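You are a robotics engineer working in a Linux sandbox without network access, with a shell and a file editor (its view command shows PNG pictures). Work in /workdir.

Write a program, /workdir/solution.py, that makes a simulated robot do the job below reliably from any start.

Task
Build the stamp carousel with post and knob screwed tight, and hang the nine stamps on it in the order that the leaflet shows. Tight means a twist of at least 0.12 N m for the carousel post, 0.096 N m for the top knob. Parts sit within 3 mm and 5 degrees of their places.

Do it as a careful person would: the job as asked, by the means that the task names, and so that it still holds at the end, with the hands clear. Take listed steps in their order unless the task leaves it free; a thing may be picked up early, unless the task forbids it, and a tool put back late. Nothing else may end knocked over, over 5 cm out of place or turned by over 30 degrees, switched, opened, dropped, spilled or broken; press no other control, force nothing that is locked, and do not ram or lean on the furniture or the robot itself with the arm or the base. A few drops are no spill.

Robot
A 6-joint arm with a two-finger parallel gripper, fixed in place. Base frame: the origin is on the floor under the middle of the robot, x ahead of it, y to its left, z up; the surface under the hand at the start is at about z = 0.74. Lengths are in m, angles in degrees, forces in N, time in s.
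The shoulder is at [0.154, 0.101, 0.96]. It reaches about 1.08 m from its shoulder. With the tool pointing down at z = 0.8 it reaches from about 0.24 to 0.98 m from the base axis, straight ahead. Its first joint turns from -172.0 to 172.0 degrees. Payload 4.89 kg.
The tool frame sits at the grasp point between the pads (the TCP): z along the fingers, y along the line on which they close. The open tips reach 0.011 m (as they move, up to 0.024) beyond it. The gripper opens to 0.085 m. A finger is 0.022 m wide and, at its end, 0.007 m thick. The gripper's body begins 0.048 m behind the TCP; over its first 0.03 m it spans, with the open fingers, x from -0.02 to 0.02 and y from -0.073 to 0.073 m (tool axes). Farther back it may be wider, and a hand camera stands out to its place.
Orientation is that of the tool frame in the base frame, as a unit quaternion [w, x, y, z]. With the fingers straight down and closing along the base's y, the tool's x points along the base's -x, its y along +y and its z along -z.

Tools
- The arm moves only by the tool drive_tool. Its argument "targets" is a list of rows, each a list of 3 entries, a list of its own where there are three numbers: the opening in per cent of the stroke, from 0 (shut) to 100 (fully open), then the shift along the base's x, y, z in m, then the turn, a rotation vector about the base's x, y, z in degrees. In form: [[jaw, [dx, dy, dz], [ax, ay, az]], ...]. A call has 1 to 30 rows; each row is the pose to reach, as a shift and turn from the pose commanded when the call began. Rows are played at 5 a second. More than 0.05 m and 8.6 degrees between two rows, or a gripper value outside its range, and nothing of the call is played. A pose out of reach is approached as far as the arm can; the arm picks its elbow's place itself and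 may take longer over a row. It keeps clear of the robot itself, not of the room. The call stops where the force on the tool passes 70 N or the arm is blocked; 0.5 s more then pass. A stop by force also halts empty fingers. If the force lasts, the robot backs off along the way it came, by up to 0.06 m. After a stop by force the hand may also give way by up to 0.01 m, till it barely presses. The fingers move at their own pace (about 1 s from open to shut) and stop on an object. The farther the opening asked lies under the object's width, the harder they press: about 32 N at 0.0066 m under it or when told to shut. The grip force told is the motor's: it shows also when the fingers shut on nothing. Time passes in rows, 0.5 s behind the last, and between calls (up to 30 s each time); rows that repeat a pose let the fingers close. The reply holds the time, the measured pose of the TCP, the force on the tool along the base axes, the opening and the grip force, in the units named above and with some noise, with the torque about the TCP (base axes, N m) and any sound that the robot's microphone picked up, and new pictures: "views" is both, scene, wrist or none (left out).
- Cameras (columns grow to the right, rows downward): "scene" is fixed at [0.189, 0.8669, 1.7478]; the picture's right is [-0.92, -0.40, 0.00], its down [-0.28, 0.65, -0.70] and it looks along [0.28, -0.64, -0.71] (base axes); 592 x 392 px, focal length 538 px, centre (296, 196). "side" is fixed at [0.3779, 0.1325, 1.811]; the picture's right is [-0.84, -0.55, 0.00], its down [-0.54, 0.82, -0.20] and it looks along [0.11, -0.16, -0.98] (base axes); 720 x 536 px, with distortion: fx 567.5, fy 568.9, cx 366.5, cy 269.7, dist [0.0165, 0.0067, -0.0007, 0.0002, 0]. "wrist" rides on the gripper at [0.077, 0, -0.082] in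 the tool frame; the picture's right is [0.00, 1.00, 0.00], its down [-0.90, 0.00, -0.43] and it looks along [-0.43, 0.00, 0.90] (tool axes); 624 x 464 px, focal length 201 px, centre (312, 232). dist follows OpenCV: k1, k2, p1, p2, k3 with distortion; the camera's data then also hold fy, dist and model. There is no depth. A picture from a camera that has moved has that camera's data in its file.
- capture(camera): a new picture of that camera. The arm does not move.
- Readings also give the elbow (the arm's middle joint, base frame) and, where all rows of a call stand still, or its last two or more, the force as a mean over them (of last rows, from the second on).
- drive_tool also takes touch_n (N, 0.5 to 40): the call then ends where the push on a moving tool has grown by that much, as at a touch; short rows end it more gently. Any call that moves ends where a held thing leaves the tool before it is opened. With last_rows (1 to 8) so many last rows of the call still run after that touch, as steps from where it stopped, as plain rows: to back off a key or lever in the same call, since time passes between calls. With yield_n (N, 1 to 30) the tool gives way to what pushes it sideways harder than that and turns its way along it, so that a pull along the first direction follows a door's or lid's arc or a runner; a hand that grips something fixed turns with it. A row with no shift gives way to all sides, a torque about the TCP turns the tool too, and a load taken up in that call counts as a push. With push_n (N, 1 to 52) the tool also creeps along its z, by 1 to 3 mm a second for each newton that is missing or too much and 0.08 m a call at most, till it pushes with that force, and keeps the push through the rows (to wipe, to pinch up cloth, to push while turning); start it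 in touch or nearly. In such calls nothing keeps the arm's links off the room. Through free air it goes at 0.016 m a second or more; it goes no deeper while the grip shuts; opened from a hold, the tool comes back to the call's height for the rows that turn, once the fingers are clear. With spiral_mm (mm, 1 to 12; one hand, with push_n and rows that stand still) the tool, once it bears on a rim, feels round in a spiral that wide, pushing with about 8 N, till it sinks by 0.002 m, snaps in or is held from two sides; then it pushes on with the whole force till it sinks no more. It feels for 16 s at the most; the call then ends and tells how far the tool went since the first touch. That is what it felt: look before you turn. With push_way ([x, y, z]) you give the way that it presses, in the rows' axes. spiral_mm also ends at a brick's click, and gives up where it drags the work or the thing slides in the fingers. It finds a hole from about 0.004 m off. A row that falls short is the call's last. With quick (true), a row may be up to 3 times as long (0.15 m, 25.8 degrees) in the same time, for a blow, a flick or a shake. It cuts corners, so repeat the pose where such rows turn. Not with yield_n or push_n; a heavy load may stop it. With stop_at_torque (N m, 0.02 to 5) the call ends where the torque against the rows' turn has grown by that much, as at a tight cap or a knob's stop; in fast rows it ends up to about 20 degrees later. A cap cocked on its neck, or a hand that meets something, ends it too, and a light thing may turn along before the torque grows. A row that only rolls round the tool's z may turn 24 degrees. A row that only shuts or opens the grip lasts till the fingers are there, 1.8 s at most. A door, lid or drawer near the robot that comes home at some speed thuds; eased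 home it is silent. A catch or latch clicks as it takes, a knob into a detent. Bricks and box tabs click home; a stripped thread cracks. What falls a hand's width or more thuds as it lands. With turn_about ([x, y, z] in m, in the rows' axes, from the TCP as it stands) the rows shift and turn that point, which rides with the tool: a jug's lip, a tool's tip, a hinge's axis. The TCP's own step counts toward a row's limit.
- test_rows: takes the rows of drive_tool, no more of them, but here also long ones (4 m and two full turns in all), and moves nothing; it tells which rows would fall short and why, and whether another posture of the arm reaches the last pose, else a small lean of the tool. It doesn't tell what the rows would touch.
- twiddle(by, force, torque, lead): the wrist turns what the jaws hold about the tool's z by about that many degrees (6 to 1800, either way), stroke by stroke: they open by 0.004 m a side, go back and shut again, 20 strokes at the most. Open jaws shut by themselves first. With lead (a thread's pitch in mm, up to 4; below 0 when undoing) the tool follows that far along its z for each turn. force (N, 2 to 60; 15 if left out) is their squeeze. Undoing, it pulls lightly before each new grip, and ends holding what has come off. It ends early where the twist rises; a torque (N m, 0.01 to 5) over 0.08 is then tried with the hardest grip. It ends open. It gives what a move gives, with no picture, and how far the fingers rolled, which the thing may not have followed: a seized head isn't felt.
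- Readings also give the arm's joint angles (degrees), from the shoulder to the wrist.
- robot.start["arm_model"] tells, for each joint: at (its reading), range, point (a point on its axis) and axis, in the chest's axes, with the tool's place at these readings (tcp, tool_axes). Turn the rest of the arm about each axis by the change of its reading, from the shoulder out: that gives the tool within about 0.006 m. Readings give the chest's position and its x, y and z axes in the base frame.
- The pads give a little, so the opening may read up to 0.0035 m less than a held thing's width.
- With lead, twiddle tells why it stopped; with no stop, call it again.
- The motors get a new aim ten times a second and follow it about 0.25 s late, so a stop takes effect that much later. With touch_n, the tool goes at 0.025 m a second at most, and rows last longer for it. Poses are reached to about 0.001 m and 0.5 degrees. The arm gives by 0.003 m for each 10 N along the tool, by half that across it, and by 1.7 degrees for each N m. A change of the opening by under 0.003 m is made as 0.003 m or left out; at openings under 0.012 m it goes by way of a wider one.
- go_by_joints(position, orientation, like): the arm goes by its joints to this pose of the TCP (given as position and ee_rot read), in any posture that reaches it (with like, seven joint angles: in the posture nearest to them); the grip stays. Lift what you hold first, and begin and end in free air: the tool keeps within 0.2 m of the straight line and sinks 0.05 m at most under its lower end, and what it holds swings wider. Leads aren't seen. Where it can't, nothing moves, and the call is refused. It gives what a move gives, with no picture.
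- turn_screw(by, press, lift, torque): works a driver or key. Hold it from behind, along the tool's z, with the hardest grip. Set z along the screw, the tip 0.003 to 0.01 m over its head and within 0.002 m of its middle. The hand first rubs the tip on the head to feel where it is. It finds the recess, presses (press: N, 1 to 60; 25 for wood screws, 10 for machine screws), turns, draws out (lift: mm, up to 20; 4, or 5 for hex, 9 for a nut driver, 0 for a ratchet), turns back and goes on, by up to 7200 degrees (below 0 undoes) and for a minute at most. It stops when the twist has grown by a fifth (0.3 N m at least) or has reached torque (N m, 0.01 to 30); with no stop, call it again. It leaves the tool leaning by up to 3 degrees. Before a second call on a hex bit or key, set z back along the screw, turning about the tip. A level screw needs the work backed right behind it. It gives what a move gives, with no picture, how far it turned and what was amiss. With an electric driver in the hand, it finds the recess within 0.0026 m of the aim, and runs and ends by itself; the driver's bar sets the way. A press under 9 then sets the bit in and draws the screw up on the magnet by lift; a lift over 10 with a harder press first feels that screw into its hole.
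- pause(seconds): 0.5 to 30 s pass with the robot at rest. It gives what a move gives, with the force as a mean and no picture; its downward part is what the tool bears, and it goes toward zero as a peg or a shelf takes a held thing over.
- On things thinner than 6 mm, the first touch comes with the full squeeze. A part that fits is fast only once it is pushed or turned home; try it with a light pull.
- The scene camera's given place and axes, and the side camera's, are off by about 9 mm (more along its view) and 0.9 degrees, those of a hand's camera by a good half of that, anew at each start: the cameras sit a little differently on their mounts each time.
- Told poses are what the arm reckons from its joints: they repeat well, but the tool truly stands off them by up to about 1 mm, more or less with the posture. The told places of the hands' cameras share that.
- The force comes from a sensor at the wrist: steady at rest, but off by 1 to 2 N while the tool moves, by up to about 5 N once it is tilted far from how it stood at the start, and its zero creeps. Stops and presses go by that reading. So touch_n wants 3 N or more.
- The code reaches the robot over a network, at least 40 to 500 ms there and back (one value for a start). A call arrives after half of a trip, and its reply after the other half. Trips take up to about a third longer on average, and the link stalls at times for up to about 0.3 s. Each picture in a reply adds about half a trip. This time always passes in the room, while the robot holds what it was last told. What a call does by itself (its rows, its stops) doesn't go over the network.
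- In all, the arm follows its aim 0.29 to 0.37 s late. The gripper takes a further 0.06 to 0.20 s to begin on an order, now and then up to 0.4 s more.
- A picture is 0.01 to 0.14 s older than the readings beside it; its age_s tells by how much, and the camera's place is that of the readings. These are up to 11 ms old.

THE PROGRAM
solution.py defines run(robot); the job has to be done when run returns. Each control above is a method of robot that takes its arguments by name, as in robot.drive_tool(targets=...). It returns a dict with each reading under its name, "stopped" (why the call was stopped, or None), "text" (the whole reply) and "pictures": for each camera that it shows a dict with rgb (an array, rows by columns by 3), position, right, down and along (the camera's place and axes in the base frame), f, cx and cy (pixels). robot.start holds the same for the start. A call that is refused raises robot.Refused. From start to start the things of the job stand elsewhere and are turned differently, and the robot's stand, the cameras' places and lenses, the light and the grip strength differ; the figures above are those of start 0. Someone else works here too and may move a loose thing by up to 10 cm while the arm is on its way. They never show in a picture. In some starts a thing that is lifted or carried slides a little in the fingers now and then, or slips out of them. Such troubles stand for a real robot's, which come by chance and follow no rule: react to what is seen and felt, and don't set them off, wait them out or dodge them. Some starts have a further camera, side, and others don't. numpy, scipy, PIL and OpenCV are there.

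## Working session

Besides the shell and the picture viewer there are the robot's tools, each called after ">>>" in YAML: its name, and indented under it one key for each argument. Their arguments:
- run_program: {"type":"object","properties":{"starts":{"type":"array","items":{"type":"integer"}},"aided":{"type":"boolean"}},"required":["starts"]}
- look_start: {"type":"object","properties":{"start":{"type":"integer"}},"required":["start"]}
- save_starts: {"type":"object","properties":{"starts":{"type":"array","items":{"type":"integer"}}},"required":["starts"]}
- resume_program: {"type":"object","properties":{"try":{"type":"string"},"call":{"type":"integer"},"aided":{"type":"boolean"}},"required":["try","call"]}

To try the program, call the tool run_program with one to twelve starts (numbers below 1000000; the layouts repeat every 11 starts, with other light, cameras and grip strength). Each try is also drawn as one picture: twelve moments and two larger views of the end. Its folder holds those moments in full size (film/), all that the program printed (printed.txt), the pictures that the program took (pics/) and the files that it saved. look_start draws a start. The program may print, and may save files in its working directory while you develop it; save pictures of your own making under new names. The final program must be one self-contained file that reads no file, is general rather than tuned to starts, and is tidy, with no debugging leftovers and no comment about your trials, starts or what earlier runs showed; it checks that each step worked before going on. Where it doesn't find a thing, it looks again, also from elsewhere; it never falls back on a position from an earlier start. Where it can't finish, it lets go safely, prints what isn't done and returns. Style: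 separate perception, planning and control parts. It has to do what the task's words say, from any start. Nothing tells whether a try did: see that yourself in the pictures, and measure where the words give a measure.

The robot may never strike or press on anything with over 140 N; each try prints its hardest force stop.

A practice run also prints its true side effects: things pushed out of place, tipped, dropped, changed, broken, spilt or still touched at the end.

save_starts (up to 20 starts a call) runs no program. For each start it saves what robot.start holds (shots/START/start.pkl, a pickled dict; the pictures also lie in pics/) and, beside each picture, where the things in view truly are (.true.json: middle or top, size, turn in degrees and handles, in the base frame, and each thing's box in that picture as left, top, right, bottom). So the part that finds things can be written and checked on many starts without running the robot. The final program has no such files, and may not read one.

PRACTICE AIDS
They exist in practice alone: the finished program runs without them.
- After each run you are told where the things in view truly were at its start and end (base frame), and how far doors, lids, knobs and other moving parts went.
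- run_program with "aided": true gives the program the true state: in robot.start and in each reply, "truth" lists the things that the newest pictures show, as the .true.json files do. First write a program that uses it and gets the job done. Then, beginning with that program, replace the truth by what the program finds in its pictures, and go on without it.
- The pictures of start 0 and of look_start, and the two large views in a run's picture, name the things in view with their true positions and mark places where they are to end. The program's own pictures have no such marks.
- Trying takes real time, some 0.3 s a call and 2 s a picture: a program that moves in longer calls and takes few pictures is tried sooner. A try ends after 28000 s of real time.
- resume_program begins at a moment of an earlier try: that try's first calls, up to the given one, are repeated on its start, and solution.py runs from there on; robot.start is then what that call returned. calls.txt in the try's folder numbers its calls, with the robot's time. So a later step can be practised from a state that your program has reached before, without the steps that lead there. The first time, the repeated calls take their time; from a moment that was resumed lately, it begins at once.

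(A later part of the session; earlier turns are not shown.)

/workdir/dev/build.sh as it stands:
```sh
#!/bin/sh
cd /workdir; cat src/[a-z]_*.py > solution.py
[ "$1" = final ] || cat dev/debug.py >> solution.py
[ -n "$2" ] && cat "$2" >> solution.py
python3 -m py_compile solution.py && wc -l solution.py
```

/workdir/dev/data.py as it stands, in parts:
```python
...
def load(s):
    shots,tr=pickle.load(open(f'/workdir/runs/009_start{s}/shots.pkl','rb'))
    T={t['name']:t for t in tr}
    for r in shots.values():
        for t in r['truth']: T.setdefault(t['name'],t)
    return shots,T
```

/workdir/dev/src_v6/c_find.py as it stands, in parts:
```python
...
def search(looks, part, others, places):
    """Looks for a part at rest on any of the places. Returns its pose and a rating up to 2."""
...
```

```bash
cd /workdir && cat > dev/tw2.py <<'EOF'
import glob,re
for f in sorted(glob.glob('runs/0[23]*/log.txt')):
    cur=[];out=[]
    for l in open(f):
        m=re.search(r'twist (-?[\d.]+) yaw',l)
        if m: cur.append(float(m[1]))
        m=re.search(r' tighten ([\d.]+)',l)
        if m: out.append(' '.join('%2d'%round(100*(x-cur[0])) for x in cur[1:])+' => '+m[1]); cur=[]
    if out: print(f[5:16].ljust(12),' || '.join(out))
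EOF
python3 dev/tw2.py
```

```text
020_start44  19 24 25 24 26 28 34 32 31 34 32 29 => 0.33
020_start46  14 15 13 24 17 17 22 17 16 24 25 21 => 0.24
020_start47  14 10 14 23 16 24 29 => 0.27
021_start45  16 21 24 20 27 27 26 30 24 27 28 28 => 0.28
022_start48  16 15 14 14 19 18 15 31 => 0.23
023_start52  10  6  8 11 14 13 16 16 19 20 17 21 => 0.20
026_start54  15 17 26 30 19 21 38 => 0.29
026_start55  15  5  8 12 11 12 30 => 0.21
026_start58  10  8 10 12 16 22 17 21 19 29 28 22 => 0.28
026_start59  27 26 30 27 30 57 => 0.43
026_start60   6 18  9 16 19 21 21 21 23 24 29 20 => 0.27
026_start61  17 19 20 18 26 22 22 39 => 0.31
026_start62  19 18 18 20 34 => 0.27
026_start63  23 22 22 28 23 20 34 36 => 0.35
027_start53  17 26 27 30 24 22 26 24 40 => 0.32
027_start56  12 14 13 15 18 20 15 22 21 18 25 24 => 0.24
027_start57  16 16 16 18 23 23 20 18 33 => 0.25
027_start64  13 11 11 16 18 22 18 23 21 17 25 26 => 0.26
027_start65   6 12 14 14 14 16 15 19 15 17 16 13 => 0.17
027_start66   9 12 13 15 19 20 15 18 17 37 => 0.27
027_start69  18 16 22 20 16 17 21 22 40 => 0.31
027_start70  13 13 17 14 13 17 20 10 16 16 16 16 => 0.18
028_start71  12 11 19 18 23 22 19 31 36 => 0.34
028_start72  12 18 20 21 25 22 18 31 32 41 => 0.36
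028_start73  12 14 19 20 21 20 20 20 21 30 32 33 => 0.32
028_start74  12 13 20 24 28 24 24 24 27 23 17 27 => 0.26
028_start75  15 24 27 23 24 47 => 0.35
028_start76   9 12 12  2 11 18 13 20 21 26 => 0.23
028_start77  13 11 12 14 16 13 12 11 12  9 -2  7 => 0.15 || 12 21 16 18 25 25 24 17 11 10 -8  2 => 0.25
028_start78   8 16 16 16 18 21 17  9 15 14 16 15 => 0.19
028_start79  10  9 12 11 13 11 14 29 => 0.21
028_start80  16 18 14 20 22 39 => 0.31
028_start81  15 17 16 21 20 22 38 => 0.30
030_start82  14 13  9 18 18 21 20 29 33 => 0.31
030_start83  15 20 18 20 24 20 26 22 25 30 30 29 => 0.30
030_start84  11 12 10 15 17 14 16 17 20 14 18  2 => 0.19
030_start85  13 14 16 16 16 16 22 24 18 25 29 22 => 0.27
030_start86  12 16 19 15 19 22 22 20 26 25 23 20 => 0.26
030_start87  17 10 17 15 19 21 15  7 18 20 15 20 => 0.20
030_start88  17 21 23 32 30 29 45 => 0.37
030_start89  18 19 24 24 27 25 38 => 0.32
030_start90  11 13 12 19 17 20 14 17 12 21 14 19 => 0.19
030_start91  10 11 16 17 13 14 19 16 24 20 20 14 => 0.22
030_start92  18 14 26 15 16 18 42 => 0.30
034_start96  20 20 19 25 23 30 32 28 36 => 0.32
034_start99  14 16 16  4  8 12 15 17 15 15 15 22 => 0.18
```

```bash
cd /workdir && sh dev/build.sh final && awk 'length>120' solution.py | wc -l && python3 -c "import solution; print('ok')" && grep -c -i "truth\|pickle\|_deaf" solution.py; cp solution.py dev/final_v7.py; rm -rf dev/src_v7; cp -r src dev/src_v7
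```

```text
2299 solution.py
0
ok
0
```

>>> run_program:
  starts: [104,105,106,107,108,109,110,111,112,113,114]

```text
start 104: the program ran to its end; ended at 1233 s after 413 calls; force stops 0; side effects: none; picture: runs/035_start104/film.png
truly, at the start (base frame, m): spacer tube middle [0.494, 0.1, 0.781], turned -140.0 degrees; large slotted disc middle [0.683, 0.152, 0.756], turned -90.0 degrees; red wooden stamp middle [0.487, -0.226, 0.78], turned -72.0 degrees; orange wooden stamp middle [0.524, 0.156, 0.78], turned -94.0 degrees; yellow wooden stamp middle [0.664, -0.45, 0.753], turned 11.0 degrees; green wooden stamp middle [0.563, 0.266, 0.78], turned 167.0 degrees; blue wooden stamp middle [0.545, 0.001, 0.78], turned 26.0 degrees; small slotted disc middle [0.524, -0.39, 0.756], turned 46.0 degrees; pink wooden stamp middle [0.552, 0.066, 0.78], turned 51.0 degrees; purple wooden stamp middle [0.784, -0.31, 0.78], turned -105.0 degrees; teal wooden stamp middle [0.772, -0.116, 0.78], turned -92.0 degrees; white wooden stamp middle [0.695, 0.29, 0.78], turned -65.0 degrees; carousel post middle [0.742, -0.163, 0.835], turned -90.0 degrees; top knob middle [0.543, -0.167, 0.759], turned 90.0 degrees
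truly, at the end (base frame, m): spacer tube middle [0.647, -0.048, 0.883], turned -143.0 degrees; large slotted disc middle [0.648, -0.048, 0.838], turned -90.0 degrees; red wooden stamp middle [0.577, -0.047, 0.819], turned -129.0 degrees; orange wooden stamp middle [0.625, -0.114, 0.819], turned -162.0 degrees; yellow wooden stamp middle [0.704, -0.089, 0.819], turned 153.0 degrees; green wooden stamp middle [0.704, -0.007, 0.819], turned 96.0 degrees; blue wooden stamp middle [0.626, 0.019, 0.819], turned -177.0 degrees; small slotted disc middle [0.647, -0.048, 0.928], turned 89.0 degrees; pink wooden stamp middle [0.601, -0.047, 0.909], turned -40.0 degrees; purple wooden stamp middle [0.646, -0.095, 0.909], turned -14.0 degrees; teal wooden stamp middle [0.693, -0.05, 0.909], turned -168.0 degrees; white wooden stamp middle [0.648, -0.001, 0.909], turned 21.0 degrees; carousel post middle [0.647, -0.048, 0.857], turned -90.0 degrees; top knob middle [0.647, -0.048, 0.952], turned 45.0 degrees; carousel foot middle [0.647, -0.048, 0.761], turned -91.0 degrees; green work board middle [0.637, -0.048, 0.748], turned -90.0 degrees
The carousel is built and all nine stamps hang on it.

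start 105: the program ran to its end; ended at 1083 s after 349 calls; force stops 0; side effects: none; picture: runs/035_start105/film.png
truly, at the start (base frame, m): spacer tube middle [0.862, 0.042, 0.781], turned -90.0 degrees; large slotted disc middle [0.817, 0.19, 0.756], turned -4.0 degrees; red wooden stamp middle [0.662, -0.151, 0.78], turned -149.0 degrees; orange wooden stamp middle [0.61, 0.172, 0.78], turned 23.0 degrees; yellow wooden stamp middle [0.862, -0.11, 0.78], turned -36.0 degrees; green wooden stamp middle [0.818, 0.06, 0.78], turned -113.0 degrees; blue wooden stamp middle [0.658, -0.257, 0.78], turned 59.0 degrees; small slotted disc middle [0.787, -0.273, 0.756], turned -90.0 degrees; pink wooden stamp middle [0.658, 0.198, 0.78], turned -2.0 degrees; purple wooden stamp middle [0.586, -0.334, 0.78], turned 71.0 degrees; teal wooden stamp middle [0.65, -0.01, 0.78], turned -158.0 degrees; white wooden stamp middle [0.695, 0.27, 0.78], turned -90.0 degrees; carousel post middle [0.842, -0.163, 0.835], turned -90.0 degrees; top knob middle [0.874, -0.393, 0.759], turned -145.0 degrees; carousel foot middle [0.747, -0.048, 0.761], turned -90.0 degrees; green work board middle [0.737, -0.048, 0.748], turned -90.0 degrees
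truly, at the end (base frame, m): spacer tube middle [0.747, -0.048, 0.883], turned -91.0 degrees; large slotted disc middle [0.747, -0.047, 0.838], turned 54.0 degrees; red wooden stamp middle [0.677, -0.048, 0.819], turned 146.0 degrees; orange wooden stamp middle [0.726, -0.115, 0.819], turned -77.0 degrees; yellow wooden stamp middle [0.804, -0.089, 0.819], turned 155.0 degrees; green wooden stamp middle [0.804, -0.006, 0.819], turned -152.0 degrees; blue wooden stamp middle [0.725, 0.019, 0.819], turned 50.0 degrees; small slotted disc middle [0.747, -0.049, 0.928], turned -91.0 degrees; pink wooden stamp middle [0.701, -0.047, 0.909], turned -95.0 degrees; purple wooden stamp middle [0.746, -0.095, 0.909], turned 160.0 degrees; teal wooden stamp middle [0.793, -0.049, 0.909], turned 125.0 degrees; white wooden stamp middle [0.747, -0.002, 0.909], turned -136.0 degrees; carousel post middle [0.747, -0.048, 0.857], turned -75.0 degrees; top knob middle [0.747, -0.048, 0.952], turned -145.0 degrees; carousel foot middle [0.747, -0.048, 0.761], turned -90.0 degrees; green work board middle [0.737, -0.048, 0.748], turned -90.0 degrees
The carousel is built and all nine stamps hang on it.

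start 106: the program ran to its end; ended at 1697 s after 532 calls; force stops 0; side effects: none; picture: runs/035_start106/film.png
truly, at the start (base frame, m): spacer tube middle [0.854, 0.139, 0.781], turned -171.0 degrees; large slotted disc middle [0.788, 0.31, 0.756], turned -71.0 degrees; red wooden stamp middle [0.836, -0.349, 0.753], turned -170.0 degrees; orange wooden stamp middle [0.597, 0.202, 0.78], turned -35.0 degrees; yellow wooden stamp middle [0.632, -0.086, 0.78], turned 116.0 degrees; green wooden stamp middle [0.627, 0.347, 0.78], turned -90.0 degrees; blue wooden stamp middle [0.72, -0.352, 0.753], turned -177.0 degrees; small slotted disc middle [0.749, -0.201, 0.756], turned -6.0 degrees; pink wooden stamp middle [0.631, 0.269, 0.78], turned -114.0 degrees; purple wooden stamp middle [0.656, -0.342, 0.753], turned -2.0 degrees; teal wooden stamp middle [0.619, 0.045, 0.78], turned -98.0 degrees; white wooden stamp middle [0.625, 0.111, 0.78], turned 32.0 degrees; carousel post middle [0.842, -0.063, 0.835], turned -90.0 degrees; top knob middle [0.867, 0.03, 0.759], turned -21.0 degrees
truly, at the end (base frame, m): spacer tube middle [0.747, 0.051, 0.883], turned -171.0 degrees; large slotted disc middle [0.747, 0.052, 0.838], turned -18.0 degrees; red wooden stamp middle [0.676, 0.052, 0.819], turned -167.0 degrees; orange wooden stamp middle [0.725, -0.015, 0.819], turned -97.0 degrees; yellow wooden stamp middle [0.803, 0.011, 0.819], turned 45.0 degrees; green wooden stamp middle [0.803, 0.093, 0.819], turned -112.0 degrees; blue wooden stamp middle [0.725, 0.118, 0.819], turned -150.0 degrees; small slotted disc middle [0.747, 0.051, 0.928], turned 0.0 degrees; pink wooden stamp middle [0.701, 0.051, 0.909], turned -23.0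 degrees; purple wooden stamp middle [0.747, 0.005, 0.909], turned -11.0 degrees; teal wooden stamp middle [0.793, 0.051, 0.909], turned 172.0 degrees; white wooden stamp middle [0.747, 0.098, 0.909], turned 122.0 degrees; carousel post middle [0.747, 0.051, 0.857], turned -90.0 degrees; top knob middle [0.747, 0.051, 0.952], turned 93.0 degrees; carousel foot middle [0.747, 0.051, 0.761], turned -91.0 degrees; green work board middle [0.737, 0.052, 0.748], turned -90.0 degrees
The carousel is built and all nine stamps hang on it.

start 107: the program ran to its end; ended at 1486 s after 508 calls; force stops 0; side effects: none; picture: runs/035_start107/film.png
truly, at the start (base frame, m): spacer tube middle [0.862, 0.042, 0.781], turned -90.0 degrees; large slotted disc middle [0.783, 0.152, 0.756], turned -90.0 degrees; red wooden stamp middle [0.591, -0.169, 0.78], turned 169.0 degrees; orange wooden stamp middle [0.608, 0.051, 0.78], turned -60.0 degrees; yellow wooden stamp middle [0.679, -0.184, 0.78], turned 149.0 degrees; green wooden stamp middle [0.657, 0.079, 0.78], turned 104.0 degrees; blue wooden stamp middle [0.597, -0.002, 0.78], turned -146.0 degrees; small slotted disc middle [0.787, -0.273, 0.756], turned -90.0 degrees; pink wooden stamp middle [0.663, 0.132, 0.78], turned 73.0 degrees; purple wooden stamp middle [0.844, -0.451, 0.753], turned 6.0 degrees; teal wooden stamp middle [0.885, -0.179, 0.78], turned -29.0 degrees; white wooden stamp middle [0.81, 0.354, 0.753], turned -179.0 degrees; carousel post middle [0.842, -0.163, 0.835], turned -90.0 degrees; top knob middle [0.639, -0.378, 0.759], turned 106.0 degrees
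truly, at the end (base frame, m): spacer tube middle [0.747, -0.047, 0.883], turned -72.0 degrees; large slotted disc middle [0.747, -0.047, 0.838], turned -90.0 degrees; red wooden stamp middle [0.677, -0.047, 0.819], turned 105.0 degrees; orange wooden stamp middle [0.725, -0.114, 0.819], turned -123.0 degrees; yellow wooden stamp middle [0.803, -0.088, 0.819], turned 71.0 degrees; green wooden stamp middle [0.803, -0.005, 0.819], turned 64.0 degrees; blue wooden stamp middle [0.724, 0.02, 0.819], turned 20.0 degrees; small slotted disc middle [0.747, -0.047, 0.928], turned -91.0 degrees; pink wooden stamp middle [0.7, -0.046, 0.909], turned -17.0 degrees; purple wooden stamp middle [0.746, -0.093, 0.909], turned -58.0 degrees; teal wooden stamp middle [0.793, -0.048, 0.909], turned -122.0 degrees; white wooden stamp middle [0.748, -0.001, 0.909], turned 165.0 degrees; carousel post middle [0.747, -0.047, 0.857], turned -91.0 degrees; top knob middle [0.747, -0.047, 0.952], turned 116.0 degrees; carousel foot middle [0.747, -0.047, 0.761], turned -91.0 degrees; green work board middle [0.737, -0.048, 0.748], turned -90.0 degrees
spacer: it does not go down.
small disc: it slipped out of the fingers.
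purple stamp: it slipped out of the fingers.
The carousel is built and all nine stamps hang on it.

start 108: the program ran to its end; ended at 1248 s after 409 calls; force stops 0; side effects: none; picture: runs/035_start108/film.png
truly, at the start (base frame, m): spacer tube middle [0.862, 0.042, 0.781], turned -90.0 degrees; large slotted disc middle [0.783, 0.152, 0.756], turned -90.0 degrees; red wooden stamp middle [0.632, -0.084, 0.78], turned -39.0 degrees; orange wooden stamp middle [0.638, 0.042, 0.78], turned -41.0 degrees; yellow wooden stamp middle [0.679, -0.337, 0.78], turned -101.0 degrees; green wooden stamp middle [0.627, 0.247, 0.78], turned -90.0 degrees; blue wooden stamp middle [0.871, -0.008, 0.78], turned -2.0 degrees; small slotted disc middle [0.834, -0.259, 0.756], turned 1.0 degrees; pink wooden stamp middle [0.612, 0.142, 0.78], turned 169.0 degrees; purple wooden stamp middle [0.69, -0.243, 0.78], turned -85.0 degrees; teal wooden stamp middle [0.588, 0.093, 0.78], turned 83.0 degrees; white wooden stamp middle [0.669, 0.346, 0.753], turned 3.0 degrees; carousel post middle [0.842, -0.163, 0.835], turned -90.0 degrees; top knob middle [0.889, -0.384, 0.759], turned 106.0 degrees
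truly, at the end (base frame, m): spacer tube middle [0.746, -0.048, 0.883], turned -74.0 degrees; large slotted disc middle [0.747, -0.048, 0.838], turned -91.0 degrees; red wooden stamp middle [0.676, -0.046, 0.819], turned -116.0 degrees; orange wooden stamp middle [0.723, -0.113, 0.819], turned -103.0 degrees; yellow wooden stamp middle [0.802, -0.09, 0.819], turned 176.0 degrees; green wooden stamp middle [0.804, -0.008, 0.819], turned -144.0 degrees; blue wooden stamp middle [0.726, 0.02, 0.819], turned -121.0 degrees; small slotted disc middle [0.746, -0.048, 0.928], turned 0.0 degrees; pink wooden stamp middle [0.7, -0.048, 0.909], turned 78.0 degrees; purple wooden stamp middle [0.746, -0.094, 0.909], turned 6.0 degrees; teal wooden stamp middle [0.793, -0.048, 0.909], turned -8.0 degrees; white wooden stamp middle [0.746, -0.001, 0.909], turned 13.0 degrees; carousel post middle [0.746, -0.048, 0.857], turned -76.0 degrees; top knob middle [0.746, -0.048, 0.952], turned 105.0 degrees; carousel foot middle [0.746, -0.048, 0.761], turned -91.0 degrees; green work board middle [0.737, -0.048, 0.748], turned -90.0 degrees
The carousel is built and all nine stamps hang on it.

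start 109: the program ran to its end; ended at 1312 s after 448 calls; force stops 0; side effects: none; picture: runs/035_start109/film.png
truly, at the start (base frame, m): spacer tube middle [0.912, -0.008, 0.781], turned -90.0 degrees; large slotted disc middle [0.833, 0.102, 0.756], turned -90.0 degrees; red wooden stamp middle [0.92, -0.287, 0.78], turned -24.0 degrees; orange wooden stamp middle [0.712, 0.029, 0.78], turned -146.0 degrees; yellow wooden stamp middle [0.659, -0.301, 0.78], turned 99.0 degrees; green wooden stamp middle [0.649, 0.216, 0.78], turned -115.0 degrees; blue wooden stamp middle [0.908, -0.433, 0.78], turned -84.0 degrees; small slotted disc middle [0.784, -0.268, 0.756], turned -6.0 degrees; pink wooden stamp middle [0.668, 0.15, 0.78], turned -36.0 degrees; purple wooden stamp middle [0.688, -0.231, 0.78], turned -84.0 degrees; teal wooden stamp middle [0.672, -0.177, 0.78], turned -163.0 degrees; white wooden stamp middle [0.741, 0.234, 0.78], turned 24.0 degrees; carousel post middle [0.892, -0.213, 0.835], turned -90.0 degrees; top knob middle [0.935, -0.366, 0.759], turned -79.0 degrees
truly, at the end (base frame, m): spacer tube middle [0.797, -0.099, 0.883], turned -78.0 degrees; large slotted disc middle [0.798, -0.099, 0.838], turned -164.0 degrees; red wooden stamp middle [0.728, -0.097, 0.819], turned -82.0 degrees; orange wooden stamp middle [0.774, -0.164, 0.819], turned 147.0 degrees; yellow wooden stamp middle [0.853, -0.141, 0.819], turned 20.0 degrees; green wooden stamp middle [0.855, -0.059, 0.819], turned -174.0 degrees; blue wooden stamp middle [0.778, -0.032, 0.819], turned 140.0 degrees; small slotted disc middle [0.798, -0.099, 0.928], turned -1.0 degrees; pink wooden stamp middle [0.752, -0.097, 0.909], turned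 -126.0 degrees; purple wooden stamp middle [0.796, -0.145, 0.909], turned 6.0 degrees; teal wooden stamp middle [0.844, -0.1, 0.909], turned 102.0 degrees; white wooden stamp middle [0.798, -0.052, 0.909], turned -28.0 degrees; carousel post middle [0.797, -0.099, 0.857], turned -76.0 degrees; top knob middle [0.797, -0.099, 0.952], turned -54.0 degrees; carousel foot middle [0.797, -0.099, 0.761], turned -91.0 degrees; green work board middle [0.787, -0.098, 0.748], turned -90.0 degrees
blue stamp: it slipped out of the fingers.
small disc: it slipped out of the fingers.
The carousel is built and all nine stamps hang on it.

start 110: the program ran to its end; ended at 1728 s after 590 calls; force stops 0; side effects: none; picture: runs/035_start110/film.png
truly, at the start (base frame, m): spacer tube middle [0.712, 0.092, 0.781], turned -90.0 degrees; large slotted disc middle [0.633, 0.202, 0.756], turned -90.0 degrees; red wooden stamp middle [0.557, -0.108, 0.78], turned 58.0 degrees; orange wooden stamp middle [0.497, 0.116, 0.78], turned 59.0 degrees; yellow wooden stamp middle [0.703, -0.398, 0.753], turned 177.0 degrees; green wooden stamp middle [0.494, 0.282, 0.78], turned -44.0 degrees; blue wooden stamp middle [0.44, 0.064, 0.78], turned -35.0 degrees; small slotted disc middle [0.637, -0.223, 0.756], turned -90.0 degrees; pink wooden stamp middle [0.517, 0.221, 0.78], turned 25.0 degrees; purple wooden stamp middle [0.467, -0.27, 0.78], turned -5.0 degrees; teal wooden stamp middle [0.499, -0.078, 0.78], turned -98.0 degrees; white wooden stamp middle [0.435, 0.35, 0.78], turned -32.0 degrees; carousel post middle [0.692, -0.113, 0.835], turned -90.0 degrees; top knob middle [0.653, -0.371, 0.753], turned -159.0 degrees
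truly, at the end (base frame, m): spacer tube middle [0.599, 0.001, 0.883], turned -73.0 degrees; large slotted disc middle [0.599, 0.0, 0.838], turned -162.0 degrees; red wooden stamp middle [0.528, 0.001, 0.819], turned -24.0 degrees; orange wooden stamp middle [0.577, -0.066, 0.819], turned -93.0 degrees; yellow wooden stamp middle [0.655, -0.04, 0.819], turned 67.0 degrees; green wooden stamp middle [0.655, 0.042, 0.819], turned -98.0 degrees; blue wooden stamp middle [0.576, 0.068, 0.819], turned -150.0 degrees; small slotted disc middle [0.598, 0.001, 0.928], turned -92.0 degrees; pink wooden stamp middle [0.552, 0.003, 0.909], turned -61.0 degrees; purple wooden stamp middle [0.597, -0.045, 0.909], turned 82.0 degrees; teal wooden stamp middle [0.644, -0.001, 0.909], turned 168.0 degrees; white wooden stamp middle [0.6, 0.048, 0.909], turned -30.0 degrees; carousel post middle [0.598, 0.001, 0.857], turned -77.0 degrees; top knob middle [0.598, 0.001, 0.952], turned -116.0 degrees; carousel foot middle [0.598, 0.001, 0.761], turned -91.0 degrees; green work board middle [0.587, 0.002, 0.748], turned -90.0 degrees
The carousel is built and all nine stamps hang on it.

start 111: the program ran to its end; ended at 1209 s after 406 calls; force stops 0; side effects: none; picture: runs/035_start111/film.png
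truly, at the start (base frame, m): spacer tube middle [0.812, -0.008, 0.781], turned -90.0 degrees; large slotted disc middle [0.733, 0.102, 0.756], turned -90.0 degrees; red wooden stamp middle [0.807, -0.436, 0.78], turned 59.0 degrees; orange wooden stamp middle [0.616, 0.001, 0.78], turned -39.0 degrees; yellow wooden stamp middle [0.618, -0.217, 0.78], turned -64.0 degrees; green wooden stamp middle [0.577, 0.197, 0.78], turned -90.0 degrees; blue wooden stamp middle [0.543, -0.211, 0.78], turned -96.0 degrees; small slotted disc middle [0.737, -0.323, 0.756], turned -90.0 degrees; pink wooden stamp middle [0.597, 0.139, 0.78], turned 31.0 degrees; purple wooden stamp middle [0.831, -0.316, 0.78], turned 2.0 degrees; teal wooden stamp middle [0.602, -0.1, 0.78], turned 74.0 degrees; white wooden stamp middle [0.536, 0.145, 0.78], turned 61.0 degrees; carousel post middle [0.792, -0.213, 0.835], turned -90.0 degrees; top knob middle [0.747, -0.431, 0.759], turned 116.0 degrees; carousel foot middle [0.697, -0.098, 0.761], turned -90.0 degrees; green work board middle [0.687, -0.098, 0.748], turned -90.0 degrees
truly, at the end (base frame, m): spacer tube middle [0.697, -0.097, 0.883], turned -74.0 degrees; large slotted disc middle [0.698, -0.097, 0.838], turned -91.0 degrees; red wooden stamp middle [0.627, -0.095, 0.819], turned -4.0 degrees; orange wooden stamp middle [0.674, -0.163, 0.819], turned -102.0 degrees; yellow wooden stamp middle [0.753, -0.14, 0.819], turned -147.0 degrees; green wooden stamp middle [0.755, -0.058, 0.819], turned -148.0 degrees; blue wooden stamp middle [0.677, -0.03, 0.819], turned 71.0 degrees; small slotted disc middle [0.697, -0.097, 0.928], turned -91.0 degrees; pink wooden stamp middle [0.651, -0.096, 0.909], turned -60.0 degrees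; purple wooden stamp middle [0.696, -0.143, 0.909], turned 93.0 degrees; teal wooden stamp middle [0.743, -0.099, 0.909], turned -32.0 degrees; white wooden stamp middle [0.698, -0.051, 0.909], turned 13.0 degrees; carousel post middle [0.697, -0.098, 0.857], turned -91.0 degrees; top knob middle [0.697, -0.098, 0.952], turned 117.0 degrees; carousel foot middle [0.697, -0.098, 0.761], turned -91.0 degrees; green work board middle [0.687, -0.098, 0.748], turned -90.0 degrees
small disc: the fingers did not close on it.
The carousel is built and all nine stamps hang on it.

start 112: the program ran to its end; ended at 1248 s after 399 calls; force stops 0; side effects: none; picture: runs/035_start112/film.png
truly, at the start (base frame, m): spacer tube middle [0.58, -0.012, 0.781], turned -80.0 degrees; large slotted disc middle [0.683, 0.102, 0.756], turned -90.0 degrees; red wooden stamp middle [0.485, -0.336, 0.78], turned 100.0 degrees; orange wooden stamp middle [0.511, 0.013, 0.78], turned -4.0 degrees; yellow wooden stamp middle [0.595, -0.269, 0.78], turned -22.0 degrees; green wooden stamp middle [0.527, 0.197, 0.78], turned -90.0 degrees; blue wooden stamp middle [0.791, -0.271, 0.78], turned 59.0 degrees; small slotted disc middle [0.687, -0.323, 0.756], turned -90.0 degrees; pink wooden stamp middle [0.517, 0.073, 0.78], turned -160.0 degrees; purple wooden stamp middle [0.56, -0.339, 0.78], turned 15.0 degrees; teal wooden stamp middle [0.519, -0.215, 0.78], turned 156.0 degrees; white wooden stamp middle [0.604, 0.243, 0.78], turned -177.0 degrees; carousel post middle [0.742, -0.213, 0.835], turned -90.0 degrees; top knob middle [0.773, -0.098, 0.759], turned 154.0 degrees
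truly, at the end (base frame, m): spacer tube middle [0.646, -0.099, 0.883], turned -79.0 degrees; large slotted disc middle [0.648, -0.099, 0.838], turned -92.0 degrees; red wooden stamp middle [0.577, -0.097, 0.819], turned 38.0 degrees; orange wooden stamp middle [0.623, -0.165, 0.819], turned 124.0 degrees; yellow wooden stamp middle [0.702, -0.142, 0.819], turned 55.0 degrees; green wooden stamp middle [0.705, -0.06, 0.819], turned -160.0 degrees; blue wooden stamp middle [0.627, -0.032, 0.819], turned -17.0 degrees; small slotted disc middle [0.647, -0.099, 0.928], turned -90.0 degrees; pink wooden stamp middle [0.6, -0.099, 0.909], turned 109.0 degrees; purple wooden stamp middle [0.647, -0.145, 0.909], turned -77.0 degrees; teal wooden stamp middle [0.692, -0.099, 0.909], turned 63.0 degrees; white wooden stamp middle [0.647, -0.053, 0.909], turned 140.0 degrees; carousel post middle [0.647, -0.099, 0.857], turned -77.0 degrees; top knob middle [0.647, -0.099, 0.952], turned 107.0 degrees; carousel foot middle [0.647, -0.099, 0.761], turned -91.0 degrees; green work board middle [0.637, -0.098, 0.748], turned -90.0 degrees
large disc: it slipped out of the fingers.
The carousel is built and all nine stamps hang on it.

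start 113: the program ran to its end; ended at 1137 s after 389 calls; force stops 0; side effects: none; picture: runs/035_start113/film.png
truly, at the start (base frame, m): spacer tube middle [0.641, 0.104, 0.781], turned -158.0 degrees; large slotted disc middle [0.792, 0.217, 0.756], turned -138.0 degrees; red wooden stamp middle [0.885, -0.119, 0.78], turned 111.0 degrees; orange wooden stamp middle [0.647, 0.054, 0.78], turned 149.0 degrees; yellow wooden stamp middle [0.65, -0.115, 0.78], turned 109.0 degrees; green wooden stamp middle [0.602, 0.247, 0.78], turned 176.0 degrees; blue wooden stamp middle [0.595, -0.17, 0.78], turned 168.0 degrees; small slotted disc middle [0.704, -0.216, 0.756], turned -12.0 degrees; pink wooden stamp middle [0.593, 0.145, 0.78], turned -137.0 degrees; purple wooden stamp middle [0.732, -0.336, 0.78], turned 155.0 degrees; teal wooden stamp middle [0.6, -0.291, 0.78], turned -134.0 degrees; white wooden stamp middle [0.6, 0.295, 0.78], turned 92.0 degrees; carousel post middle [0.842, -0.163, 0.835], turned -90.0 degrees; top knob middle [0.881, -0.32, 0.759], turned 14.0 degrees
truly, at the end (base frame, m): spacer tube middle [0.746, -0.048, 0.883], turned -148.0 degrees; large slotted disc middle [0.748, -0.048, 0.838], turned -90.0 degrees; red wooden stamp middle [0.677, -0.048, 0.819], turned 33.0 degrees; orange wooden stamp middle [0.725, -0.114, 0.819], turned 84.0 degrees; yellow wooden stamp middle [0.804, -0.089, 0.819], turned 12.0 degrees; green wooden stamp middle [0.803, -0.007, 0.819], turned 108.0 degrees; blue wooden stamp middle [0.725, 0.019, 0.819], turned 96.0 degrees; small slotted disc middle [0.747, -0.048, 0.928], turned -1.0 degrees; pink wooden stamp middle [0.7, -0.047, 0.909], turned 132.0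 degrees; purple wooden stamp middle [0.746, -0.094, 0.909], turned -115.0 degrees; teal wooden stamp middle [0.793, -0.049, 0.909], turned 104.0 degrees; white wooden stamp middle [0.748, -0.002, 0.909], turned 3.0 degrees; carousel post middle [0.747, -0.048, 0.857], turned -90.0 degrees; top knob middle [0.747, -0.048, 0.952], turned -4.0 degrees; carousel foot middle [0.747, -0.048, 0.761], turned -91.0 degrees; green work board middle [0.737, -0.048, 0.748], turned -90.0 degrees
large disc: it slipped out of the fingers.
The carousel is built and all nine stamps hang on it.

start 114: the program ran to its end; ended at 1134 s after 374 calls; force stops 0; side effects: none; picture: runs/035_start114/film.png
truly, at the start (base frame, m): spacer tube middle [0.523, 0.273, 0.781], turned -42.0 degrees; large slotted disc middle [0.683, 0.252, 0.756], turned -90.0 degrees; red wooden stamp middle [0.486, -0.06, 0.78], turned -114.0 degrees; orange wooden stamp middle [0.537, 0.217, 0.78], turned -90.0 degrees; yellow wooden stamp middle [0.57, -0.045, 0.78], turned -117.0 degrees; green wooden stamp middle [0.527, 0.347, 0.78], turned -90.0 degrees; blue wooden stamp middle [0.759, 0.088, 0.78], turned -79.0 degrees; small slotted disc middle [0.648, -0.271, 0.756], turned -60.0 degrees; pink wooden stamp middle [0.515, 0.128, 0.78], turned 33.0 degrees; purple wooden stamp middle [0.523, -0.291, 0.78], turned -137.0 degrees; teal wooden stamp middle [0.493, 0.037, 0.78], turned -169.0 degrees; white wooden stamp middle [0.622, 0.393, 0.78], turned 165.0 degrees; carousel post middle [0.742, -0.063, 0.835], turned -90.0 degrees; top knob middle [0.781, -0.32, 0.753], turned 66.0 degrees; carousel foot middle [0.647, 0.052, 0.761], turned -90.0 degrees; green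 work board middle [0.637, 0.052, 0.748], turned -90.0 degrees
truly, at the end (base frame, m): spacer tube middle [0.647, 0.053, 0.883], turned -41.0 degrees; large slotted disc middle [0.648, 0.053, 0.838], turned -162.0 degrees; red wooden stamp middle [0.577, 0.053, 0.819], turned -176.0 degrees; orange wooden stamp middle [0.626, -0.014, 0.819], turned -152.0 degrees; yellow wooden stamp middle [0.704, 0.012, 0.819], turned 163.0 degrees; green wooden stamp middle [0.704, 0.095, 0.819], turned -158.0 degrees; blue wooden stamp middle [0.625, 0.119, 0.819], turned 149.0 degrees; small slotted disc middle [0.648, 0.052, 0.928], turned -91.0 degrees; pink wooden stamp middle [0.601, 0.053, 0.909], turned 124.0 degrees; purple wooden stamp middle [0.646, 0.006, 0.909], turned 131.0 degrees; teal wooden stamp middle [0.693, 0.051, 0.909], turned 99.0 degrees; white wooden stamp middle [0.648, 0.099, 0.909], turned 119.0 degrees; carousel post middle [0.647, 0.053, 0.857], turned -77.0 degrees; top knob middle [0.647, 0.053, 0.952], turned 110.0 degrees; carousel foot middle [0.647, 0.053, 0.761], turned -91.0 degrees; green work board middle [0.637, 0.052, 0.748], turned -90.0 degrees
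The carousel is built and all nine stamps hang on it.
```

```bash
cd /workdir && cat > dev/end035.py <<'EOF'
import numpy as np
off=dict(red=(-70,0),orange=(-21.6,-66.6),yellow=(56.6,-41.1),green=(56.6,41.1),blue=(-21.6,66.6),pink=(-46,0),purple=(0,-46),teal=(46,0),white=(0,46))
order=['red','orange','yellow','green','blue','pink','purple','teal','white']
# start: foot at start, foot at end, stamps
D={
104:((647,-48),(647,-48,-91),[(577,-47),(625,-114),(704,-89),(704,-7),(626,19),(601,-47),(646,-95),(693,-50),(648,-1)]),
105:((747,-48),(747,-48,-90),[(677,-48),(726,-115),(804,-89),(804,-6),(725,19),(701,-47),(746,-95),(793,-49),(747,-2)]),
106:((747,52),(747,51,-91),[(676,52),(725,-15),(803,11),(803,93),(725,118),(701,51),(747,5),(793,51),(747,98)]),
107:((747,-48),(747,-47,-91),[(677,-47),(725,-114),(803,-88),(803,-5),(724,20),(700,-46),(746,-93),(793,-48),(748,-1)]),
108:((747,-48),(746,-48,-91),[(676,-46),(723,-113),(802,-90),(804,-8),(726,20),(700,-48),(746,-94),(793,-48),(746,-1)]),
109:((797,-98),(797,-99,-91),[(728,-97),(774,-164),(853,-141),(855,-59),(778,-32),(752,-97),(796,-145),(844,-100),(798,-52)]),
110:((597,2),(598,1,-91),[(528,1),(577,-66),(655,-40),(655,42),(576,68),(552,3),(597,-45),(644,-1),(600,48)]),
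111:((697,-98),(697,-98,-91),[(627,-95),(674,-163),(753,-140),(755,-58),(677,-30),(651,-96),(696,-143),(743,-99),(698,-51)]),
112:((647,-98),(647,-99,-91),[(577,-97),(623,-165),(702,-142),(705,-60),(627,-32),(600,-99),(647,-145),(692,-99),(647,-53)]),
113:((747,-48),(747,-48,-91),[(677,-48),(725,-114),(804,-89),(803,-7),(725,19),(700,-47),(746,-94),(793,-49),(748,-2)]),
114:((647,52),(647,53,-91),[(577,53),(626,-14),(704,12),(704,95),(625,119),(601,53),(646,6),(693,51),(648,99)]),
}
for s,(f0,f,p) in D.items():
    q=np.array(p,float); p=q-f[:2]; o=np.array([off[k] for k in order])
    a=np.radians(f[2]+90); R=np.array([[np.cos(a),-np.sin(a)],[np.sin(a),np.cos(a)]])
    print(s,'foot as it ends %.1f'%np.linalg.norm(p-o@R.T,axis=1).max(), '| foot place, unturned %.1f'%np.linalg.norm(p-o,axis=1).max(),'| foot as it began %.1f'%np.linalg.norm(q-f0-o,axis=1).max())
EOF
python3 dev/end035.py
```

```text
104 foot as it ends 1.6 | foot place, unturned 2.0 | foot as it began 2.0
105 foot as it ends 1.4 | foot place, unturned 1.4 | foot as it began 1.4
106 foot as it ends 2.3 | foot place, unturned 1.4 | foot as it began 1.0
107 foot as it ends 2.6 | foot place, unturned 1.5 | foot as it began 2.2
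108 foot as it ends 1.3 | foot place, unturned 2.1 | foot as it began 2.9
109 foot as it ends 1.6 | foot place, unturned 2.6 | foot as it began 2.7
110 foot as it ends 1.9 | foot place, unturned 2.2 | foot as it began 3.2
111 foot as it ends 1.8 | foot place, unturned 3.0 | foot as it began 3.0
112 foot as it ends 1.3 | foot place, unturned 2.5 | foot as it began 3.4
113 foot as it ends 1.6 | foot place, unturned 1.4 | foot as it began 1.4
114 foot as it ends 1.9 | foot place, unturned 2.0 | foot as it began 1.9
```

View /workdir/runs/035_start107/film.png

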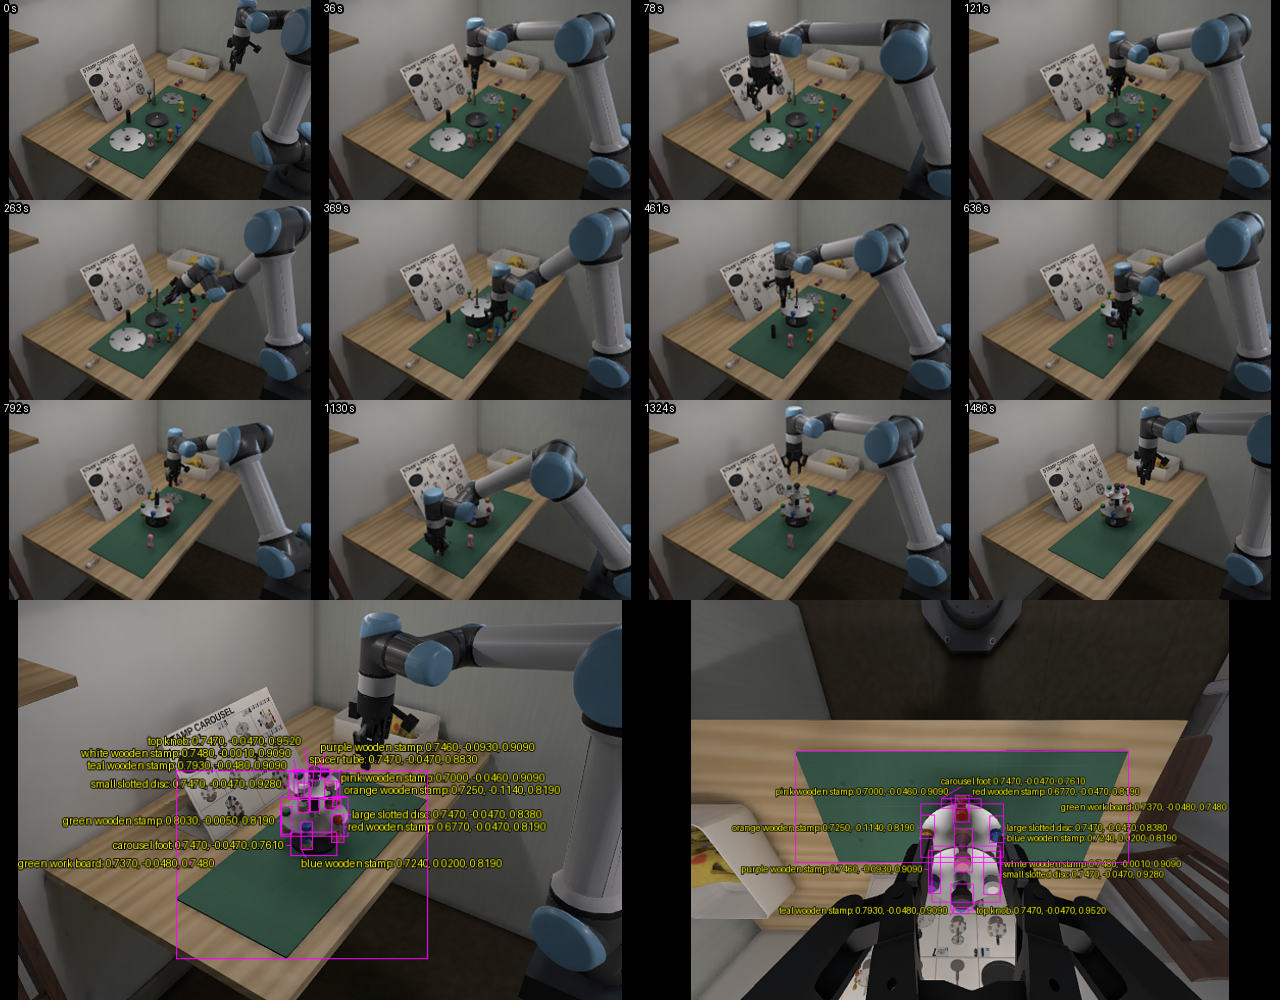

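```bash
cd /workdir && ls runs/035_start111/pics | head -8; ls runs/035_start111/pics | wc -l; cat runs/035_start111/pics/010_wrist.json | head -50; python3 - <<'EOF'
import json,glob
for run in ('035_start111','031_start100','035_start107'):
    print(run)
    for f in sorted(glob.glob(f'/workdir/runs/{run}/pics/*wrist.json'))[26:62]:
        j=json.load(open(f)); print(f[-14:-11],[round(x,3) for x in j['position']],end=' | ')
    print()
EOF
```

```text
000_scene.json
000_scene.png
000_side.json
000_side.png
000_wrist.json
000_wrist.png
002_wrist.json
002_wrist.png
166
{"position": [0.6171, 0.159, 1.0972], "right": [0.0049, 1.0, -0.0026], "down": [0.9023, -0.0033, 0.4311], "along": [0.4311, -0.0044, -0.9023], "f": 200.8, "cx": 312.0, "cy": 232.0, "age_s": 0.095}035_start111
155 [0.582, -0.276, 0.976] | 165 [0.639, 0.086, 0.951] | 174 [0.654, 0.042, 1.012] | 176 [0.832, 0.067, 0.969] | 183 [0.747, 0.135, 0.978] | 189 [0.747, 0.133, 0.969] | 191 [0.577, 0.275, 0.975] | 200 [0.854, 0.014, 0.95] | 209 [0.817, -0.012, 1.013] | 211 [0.672, -0.162, 0.975] | 221 [0.851, -0.211, 0.951] | 227 [0.814, -0.184, 1.012] | 229 [0.636, -0.011, 0.975] | 235 [0.636, -0.278, 0.95] | 243 [0.65, -0.234, 1.012] | 245 [0.768, -0.501, 0.975] | 254 [0.507, -0.089, 0.951] | 264 [0.553, -0.092, 1.013] | 266 [0.671, 0.059, 0.968] | 271 [0.62, -0.096, 1.112] | 280 [0.621, -0.098, 1.071] | 282 [0.66, -0.321, 0.942] | 292 [0.801, 0.008, 1.087] | 295 [0.593, 0.008, 1.087] | 297 [0.594, -0.201, 1.087] | 299 [0.801, -0.2, 1.087] | 301 [0.682, -0.376, 1.088] | 303 [0.62, -0.346, 1.107] | 305 [0.62, 0.154, 1.107] | 307 [0.608, -0.327, 0.942] | 316 [0.621, -0.1, 1.074] | 321 [0.621, -0.1, 1.104] | 323 [0.67, -0.43, 0.942] | 332 [0.62, -0.096, 1.077] | 358 [0.705, -0.02, 1.125] | 360 [0.801, 0.008, 1.087]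 | 
031_start100
142 [0.507, -0.143, 0.976] | 151 [0.641, 0.086, 0.95] | 160 [0.654, 0.043, 1.012] | 162 [0.834, 0.067, 0.969] | 169 [0.787, 0.124, 0.979] | 176 [0.786, 0.124, 0.97] | 178 [0.617, 0.264, 0.975] | 187 [0.855, 0.012, 0.952] | 195 [0.816, -0.015, 1.013] | 198 [0.674, -0.162, 0.975] | 207 [0.851, -0.214, 0.951] | 217 [0.814, -0.186, 1.013] | 219 [0.653, -0.025, 0.976] | 228 [0.637, -0.278, 0.951] | 236 [0.65, -0.236, 1.011] | 239 [0.77, -0.499, 0.976] | 247 [0.507, -0.095, 0.951] | 256 [0.552, -0.096, 1.013] | 258 [0.672, 0.06, 0.968] | 263 [0.622, -0.096, 1.111] | 272 [0.622, -0.097, 1.071] | 274 [0.662, -0.321, 0.942] | 285 [0.802, 0.007, 1.087] | 287 [0.595, 0.007, 1.088] | 289 [0.594, -0.201, 1.088] | 291 [0.802, -0.201, 1.087] | 293 [0.685, -0.376, 1.088] | 295 [0.622, -0.346, 1.108] | 297 [0.621, 0.153, 1.107] | 300 [0.571, -0.35, 0.942] | 307 [0.622, -0.098, 1.073] | 314 [0.622, -0.098, 1.103] | 316 [0.672, -0.429, 0.942] | 325 [0.622, -0.097, 1.077] | 352 [0.688, -0.021, 1.126] | 354 [0.803, 0.007, 1.087] | 
035_start107
145 [0.862, 0.121, 0.968] | 153 [0.768, 0.199, 0.978] | 159 [0.767, 0.199, 0.969] | 161 [0.677, 0.155, 0.975] | 170 [0.9, 0.066, 0.95] | 179 [0.863, 0.039, 1.011] | 181 [0.734, -0.129, 0.974] | 190 [0.902, -0.158, 0.95] | 199 [0.865, -0.134, 1.012] | 202 [0.663, -0.003, 0.974] | 210 [0.681, -0.226, 0.951] | 218 [0.699, -0.183, 1.013] | 220 [0.553, -0.233, 0.975] | 224 [0.556, -0.044, 0.95] | 233 [0.602, -0.045, 1.012] | 235 [0.69, 0.123, 0.968] | 242 [0.67, -0.046, 1.112] | 247 [0.68, -0.047, 1.081] | 249 [0.679, -0.047, 1.077] | 251 [0.679, -0.047, 1.076] | 253 [0.679, -0.047, 1.073] | 255 [0.679, -0.047, 1.071] | 257 [0.566, 0.062, 0.997] | 264 [0.566, 0.061, 0.987] | 267 [0.851, 0.057, 1.087] | 269 [0.642, 0.057, 1.087] | 271 [0.643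, -0.15, 1.086] | 273 [0.851, -0.15, 1.087] | 276 [0.578, 0.008, 1.087] | 278 [0.67, -0.296, 1.107] | 280 [0.67, 0.204, 1.106] | 282 [0.555, 0.062, 0.968] | 287 [0.669, -0.046, 1.111] | 293 [0.671, -0.048, 1.085] | 298 [0.673, -0.048, 1.071] | 300 [0.71, -0.271, 0.942] | 
```

```bash
cd /workdir && python3 - <<'EOF'
from PIL import Image, ImageDraw
L=[('035_start111',282),('035_start111',307),('031_start100',274),('031_start100',300),('035_start107',242),('035_start107',247),('035_start107',255),('035_start107',293)]
W=Image.new('RGB',(4*400,2*400))
for i,(r,n) in enumerate(L):
    im=Image.open(f'runs/{r}/pics/{n:03d}_wrist.png').crop((162,120,462,420)).resize((400,400),Image.LANCZOS)
    ImageDraw.Draw(im).text((4,4),f'{r} {n}',fill='yellow'); W.paste(im,(i%4*400,i//4*400))
W.save('/tmp/m.png')
EOF
```

```text
(no output)
```

View /tmp/m.png

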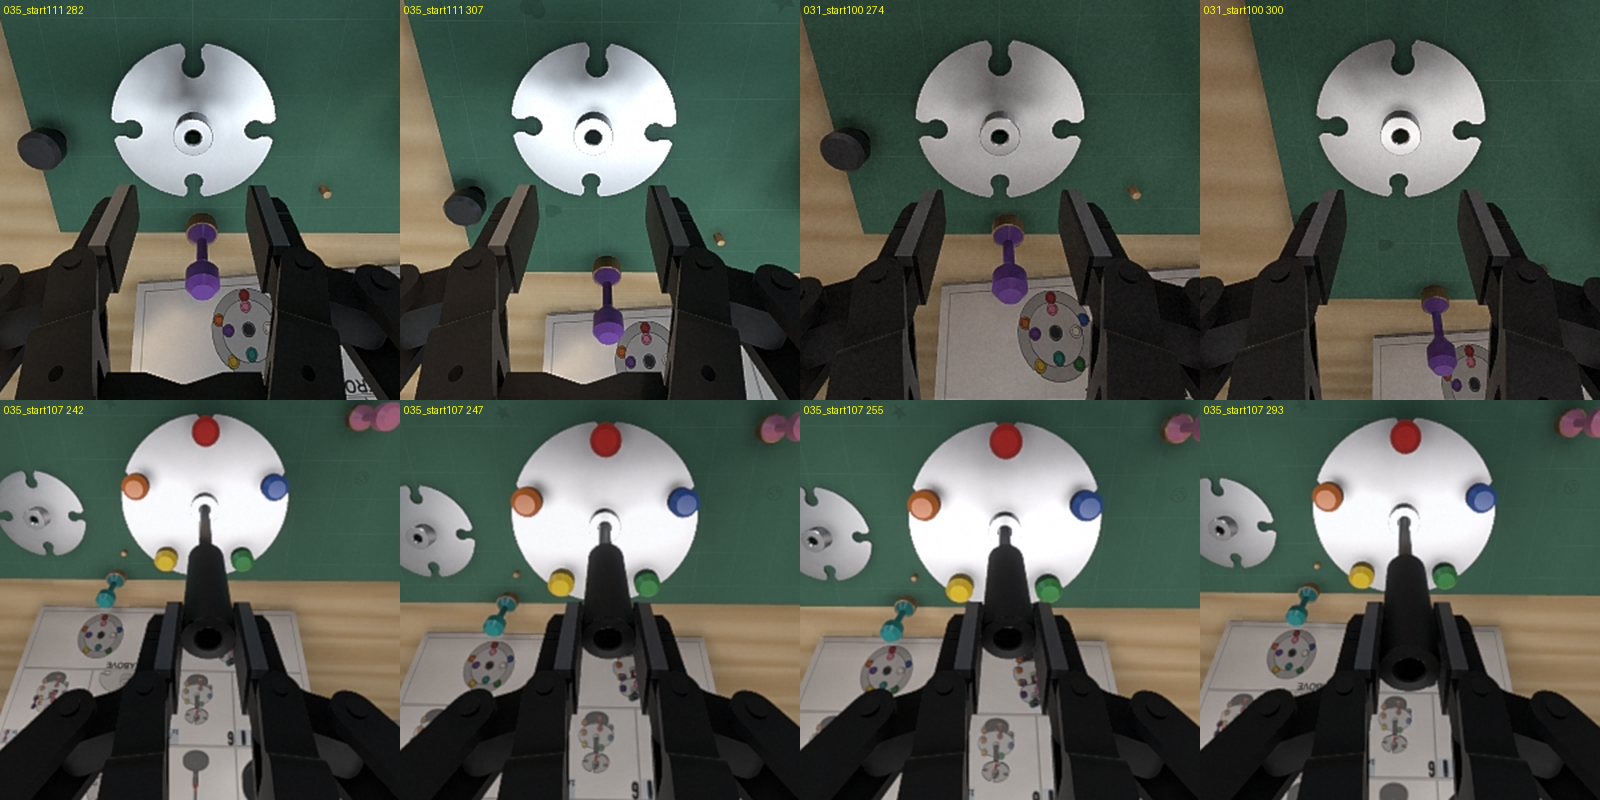

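```bash
cd /workdir && cmp solution.py runs/035_start114/solution.py && echo "same as tested"; grep -n "#" solution.py | grep -v "=====" | cut -c1-150; python3 - <<'EOF'
import ast,re
s=open('/workdir/solution.py').read(); t=ast.parse(s)
names=[n.name for n in ast.walk(t) if isinstance(n,(ast.FunctionDef,ast.ClassDef))]
names+=[x.id for n in t.body if isinstance(n,ast.Assign) for x in ast.walk(n.targets[0]) if isinstance(x,ast.Name)]
print('unused:',[n for n in set(names) if len(re.findall(r'\b'+n+r'\b',s))<2])
print('prints:',[l.strip()[:70] for l in s.split('\n') if 'print(' in l])
print('file/sleep use:',re.findall(r'\b(?:open|sleep|load|imread|save|pause)\(',s))
EOF
cat runs/035_start1*/printed.txt | sort | uniq -c
```

```text
same as tested
21:# Model: frames, parts and the hand
286:# Perception
292:# Name: tints in the light that gives BOARD_COLOUR, darkest and brightest shade, gloss.
309:# Grey is white in the shade, or black with a sheen.
1122:# Planning
1517:# Control
1653:# The job
1656:# From the leaflet: the stamps of each disc in the order of hanging, each with the number of its
1657:# keyhole, counted anticlockwise from the one that faces the reader.
1661:# Heights over the board in the finished carousel.
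1673:FOOT_CREEP = 0.6  # Degrees by which tightening takes the foot along.
1677:KEEP = "keep"  # Stands for the lean to set a part down at, where it is to stay in the hand.
1745:    # ---- Getting to know the place ----
1799:        # Turning about the tool's own axis is free of the arm's errors, so it has the last word.
1865:    # ---- Taking and setting down ----
1992:    # ---- Mounting ----
2239:    # ---- The whole ----
unused: []
prints: ['print(f"{title}: {trouble}.")', 'print(f"Not done: {\', \'.join(left)}." if left else "The carousel is bu']
file/sleep use: []
     11 The carousel is built and all nine stamps hang on it.
      1 blue stamp: it slipped out of the fingers.
      2 large disc: it slipped out of the fingers.
      1 purple stamp: it slipped out of the fingers.
      2 small disc: it slipped out of the fingers.
      1 small disc: the fingers did not close on it.
      1 spacer: it does not go down.
```

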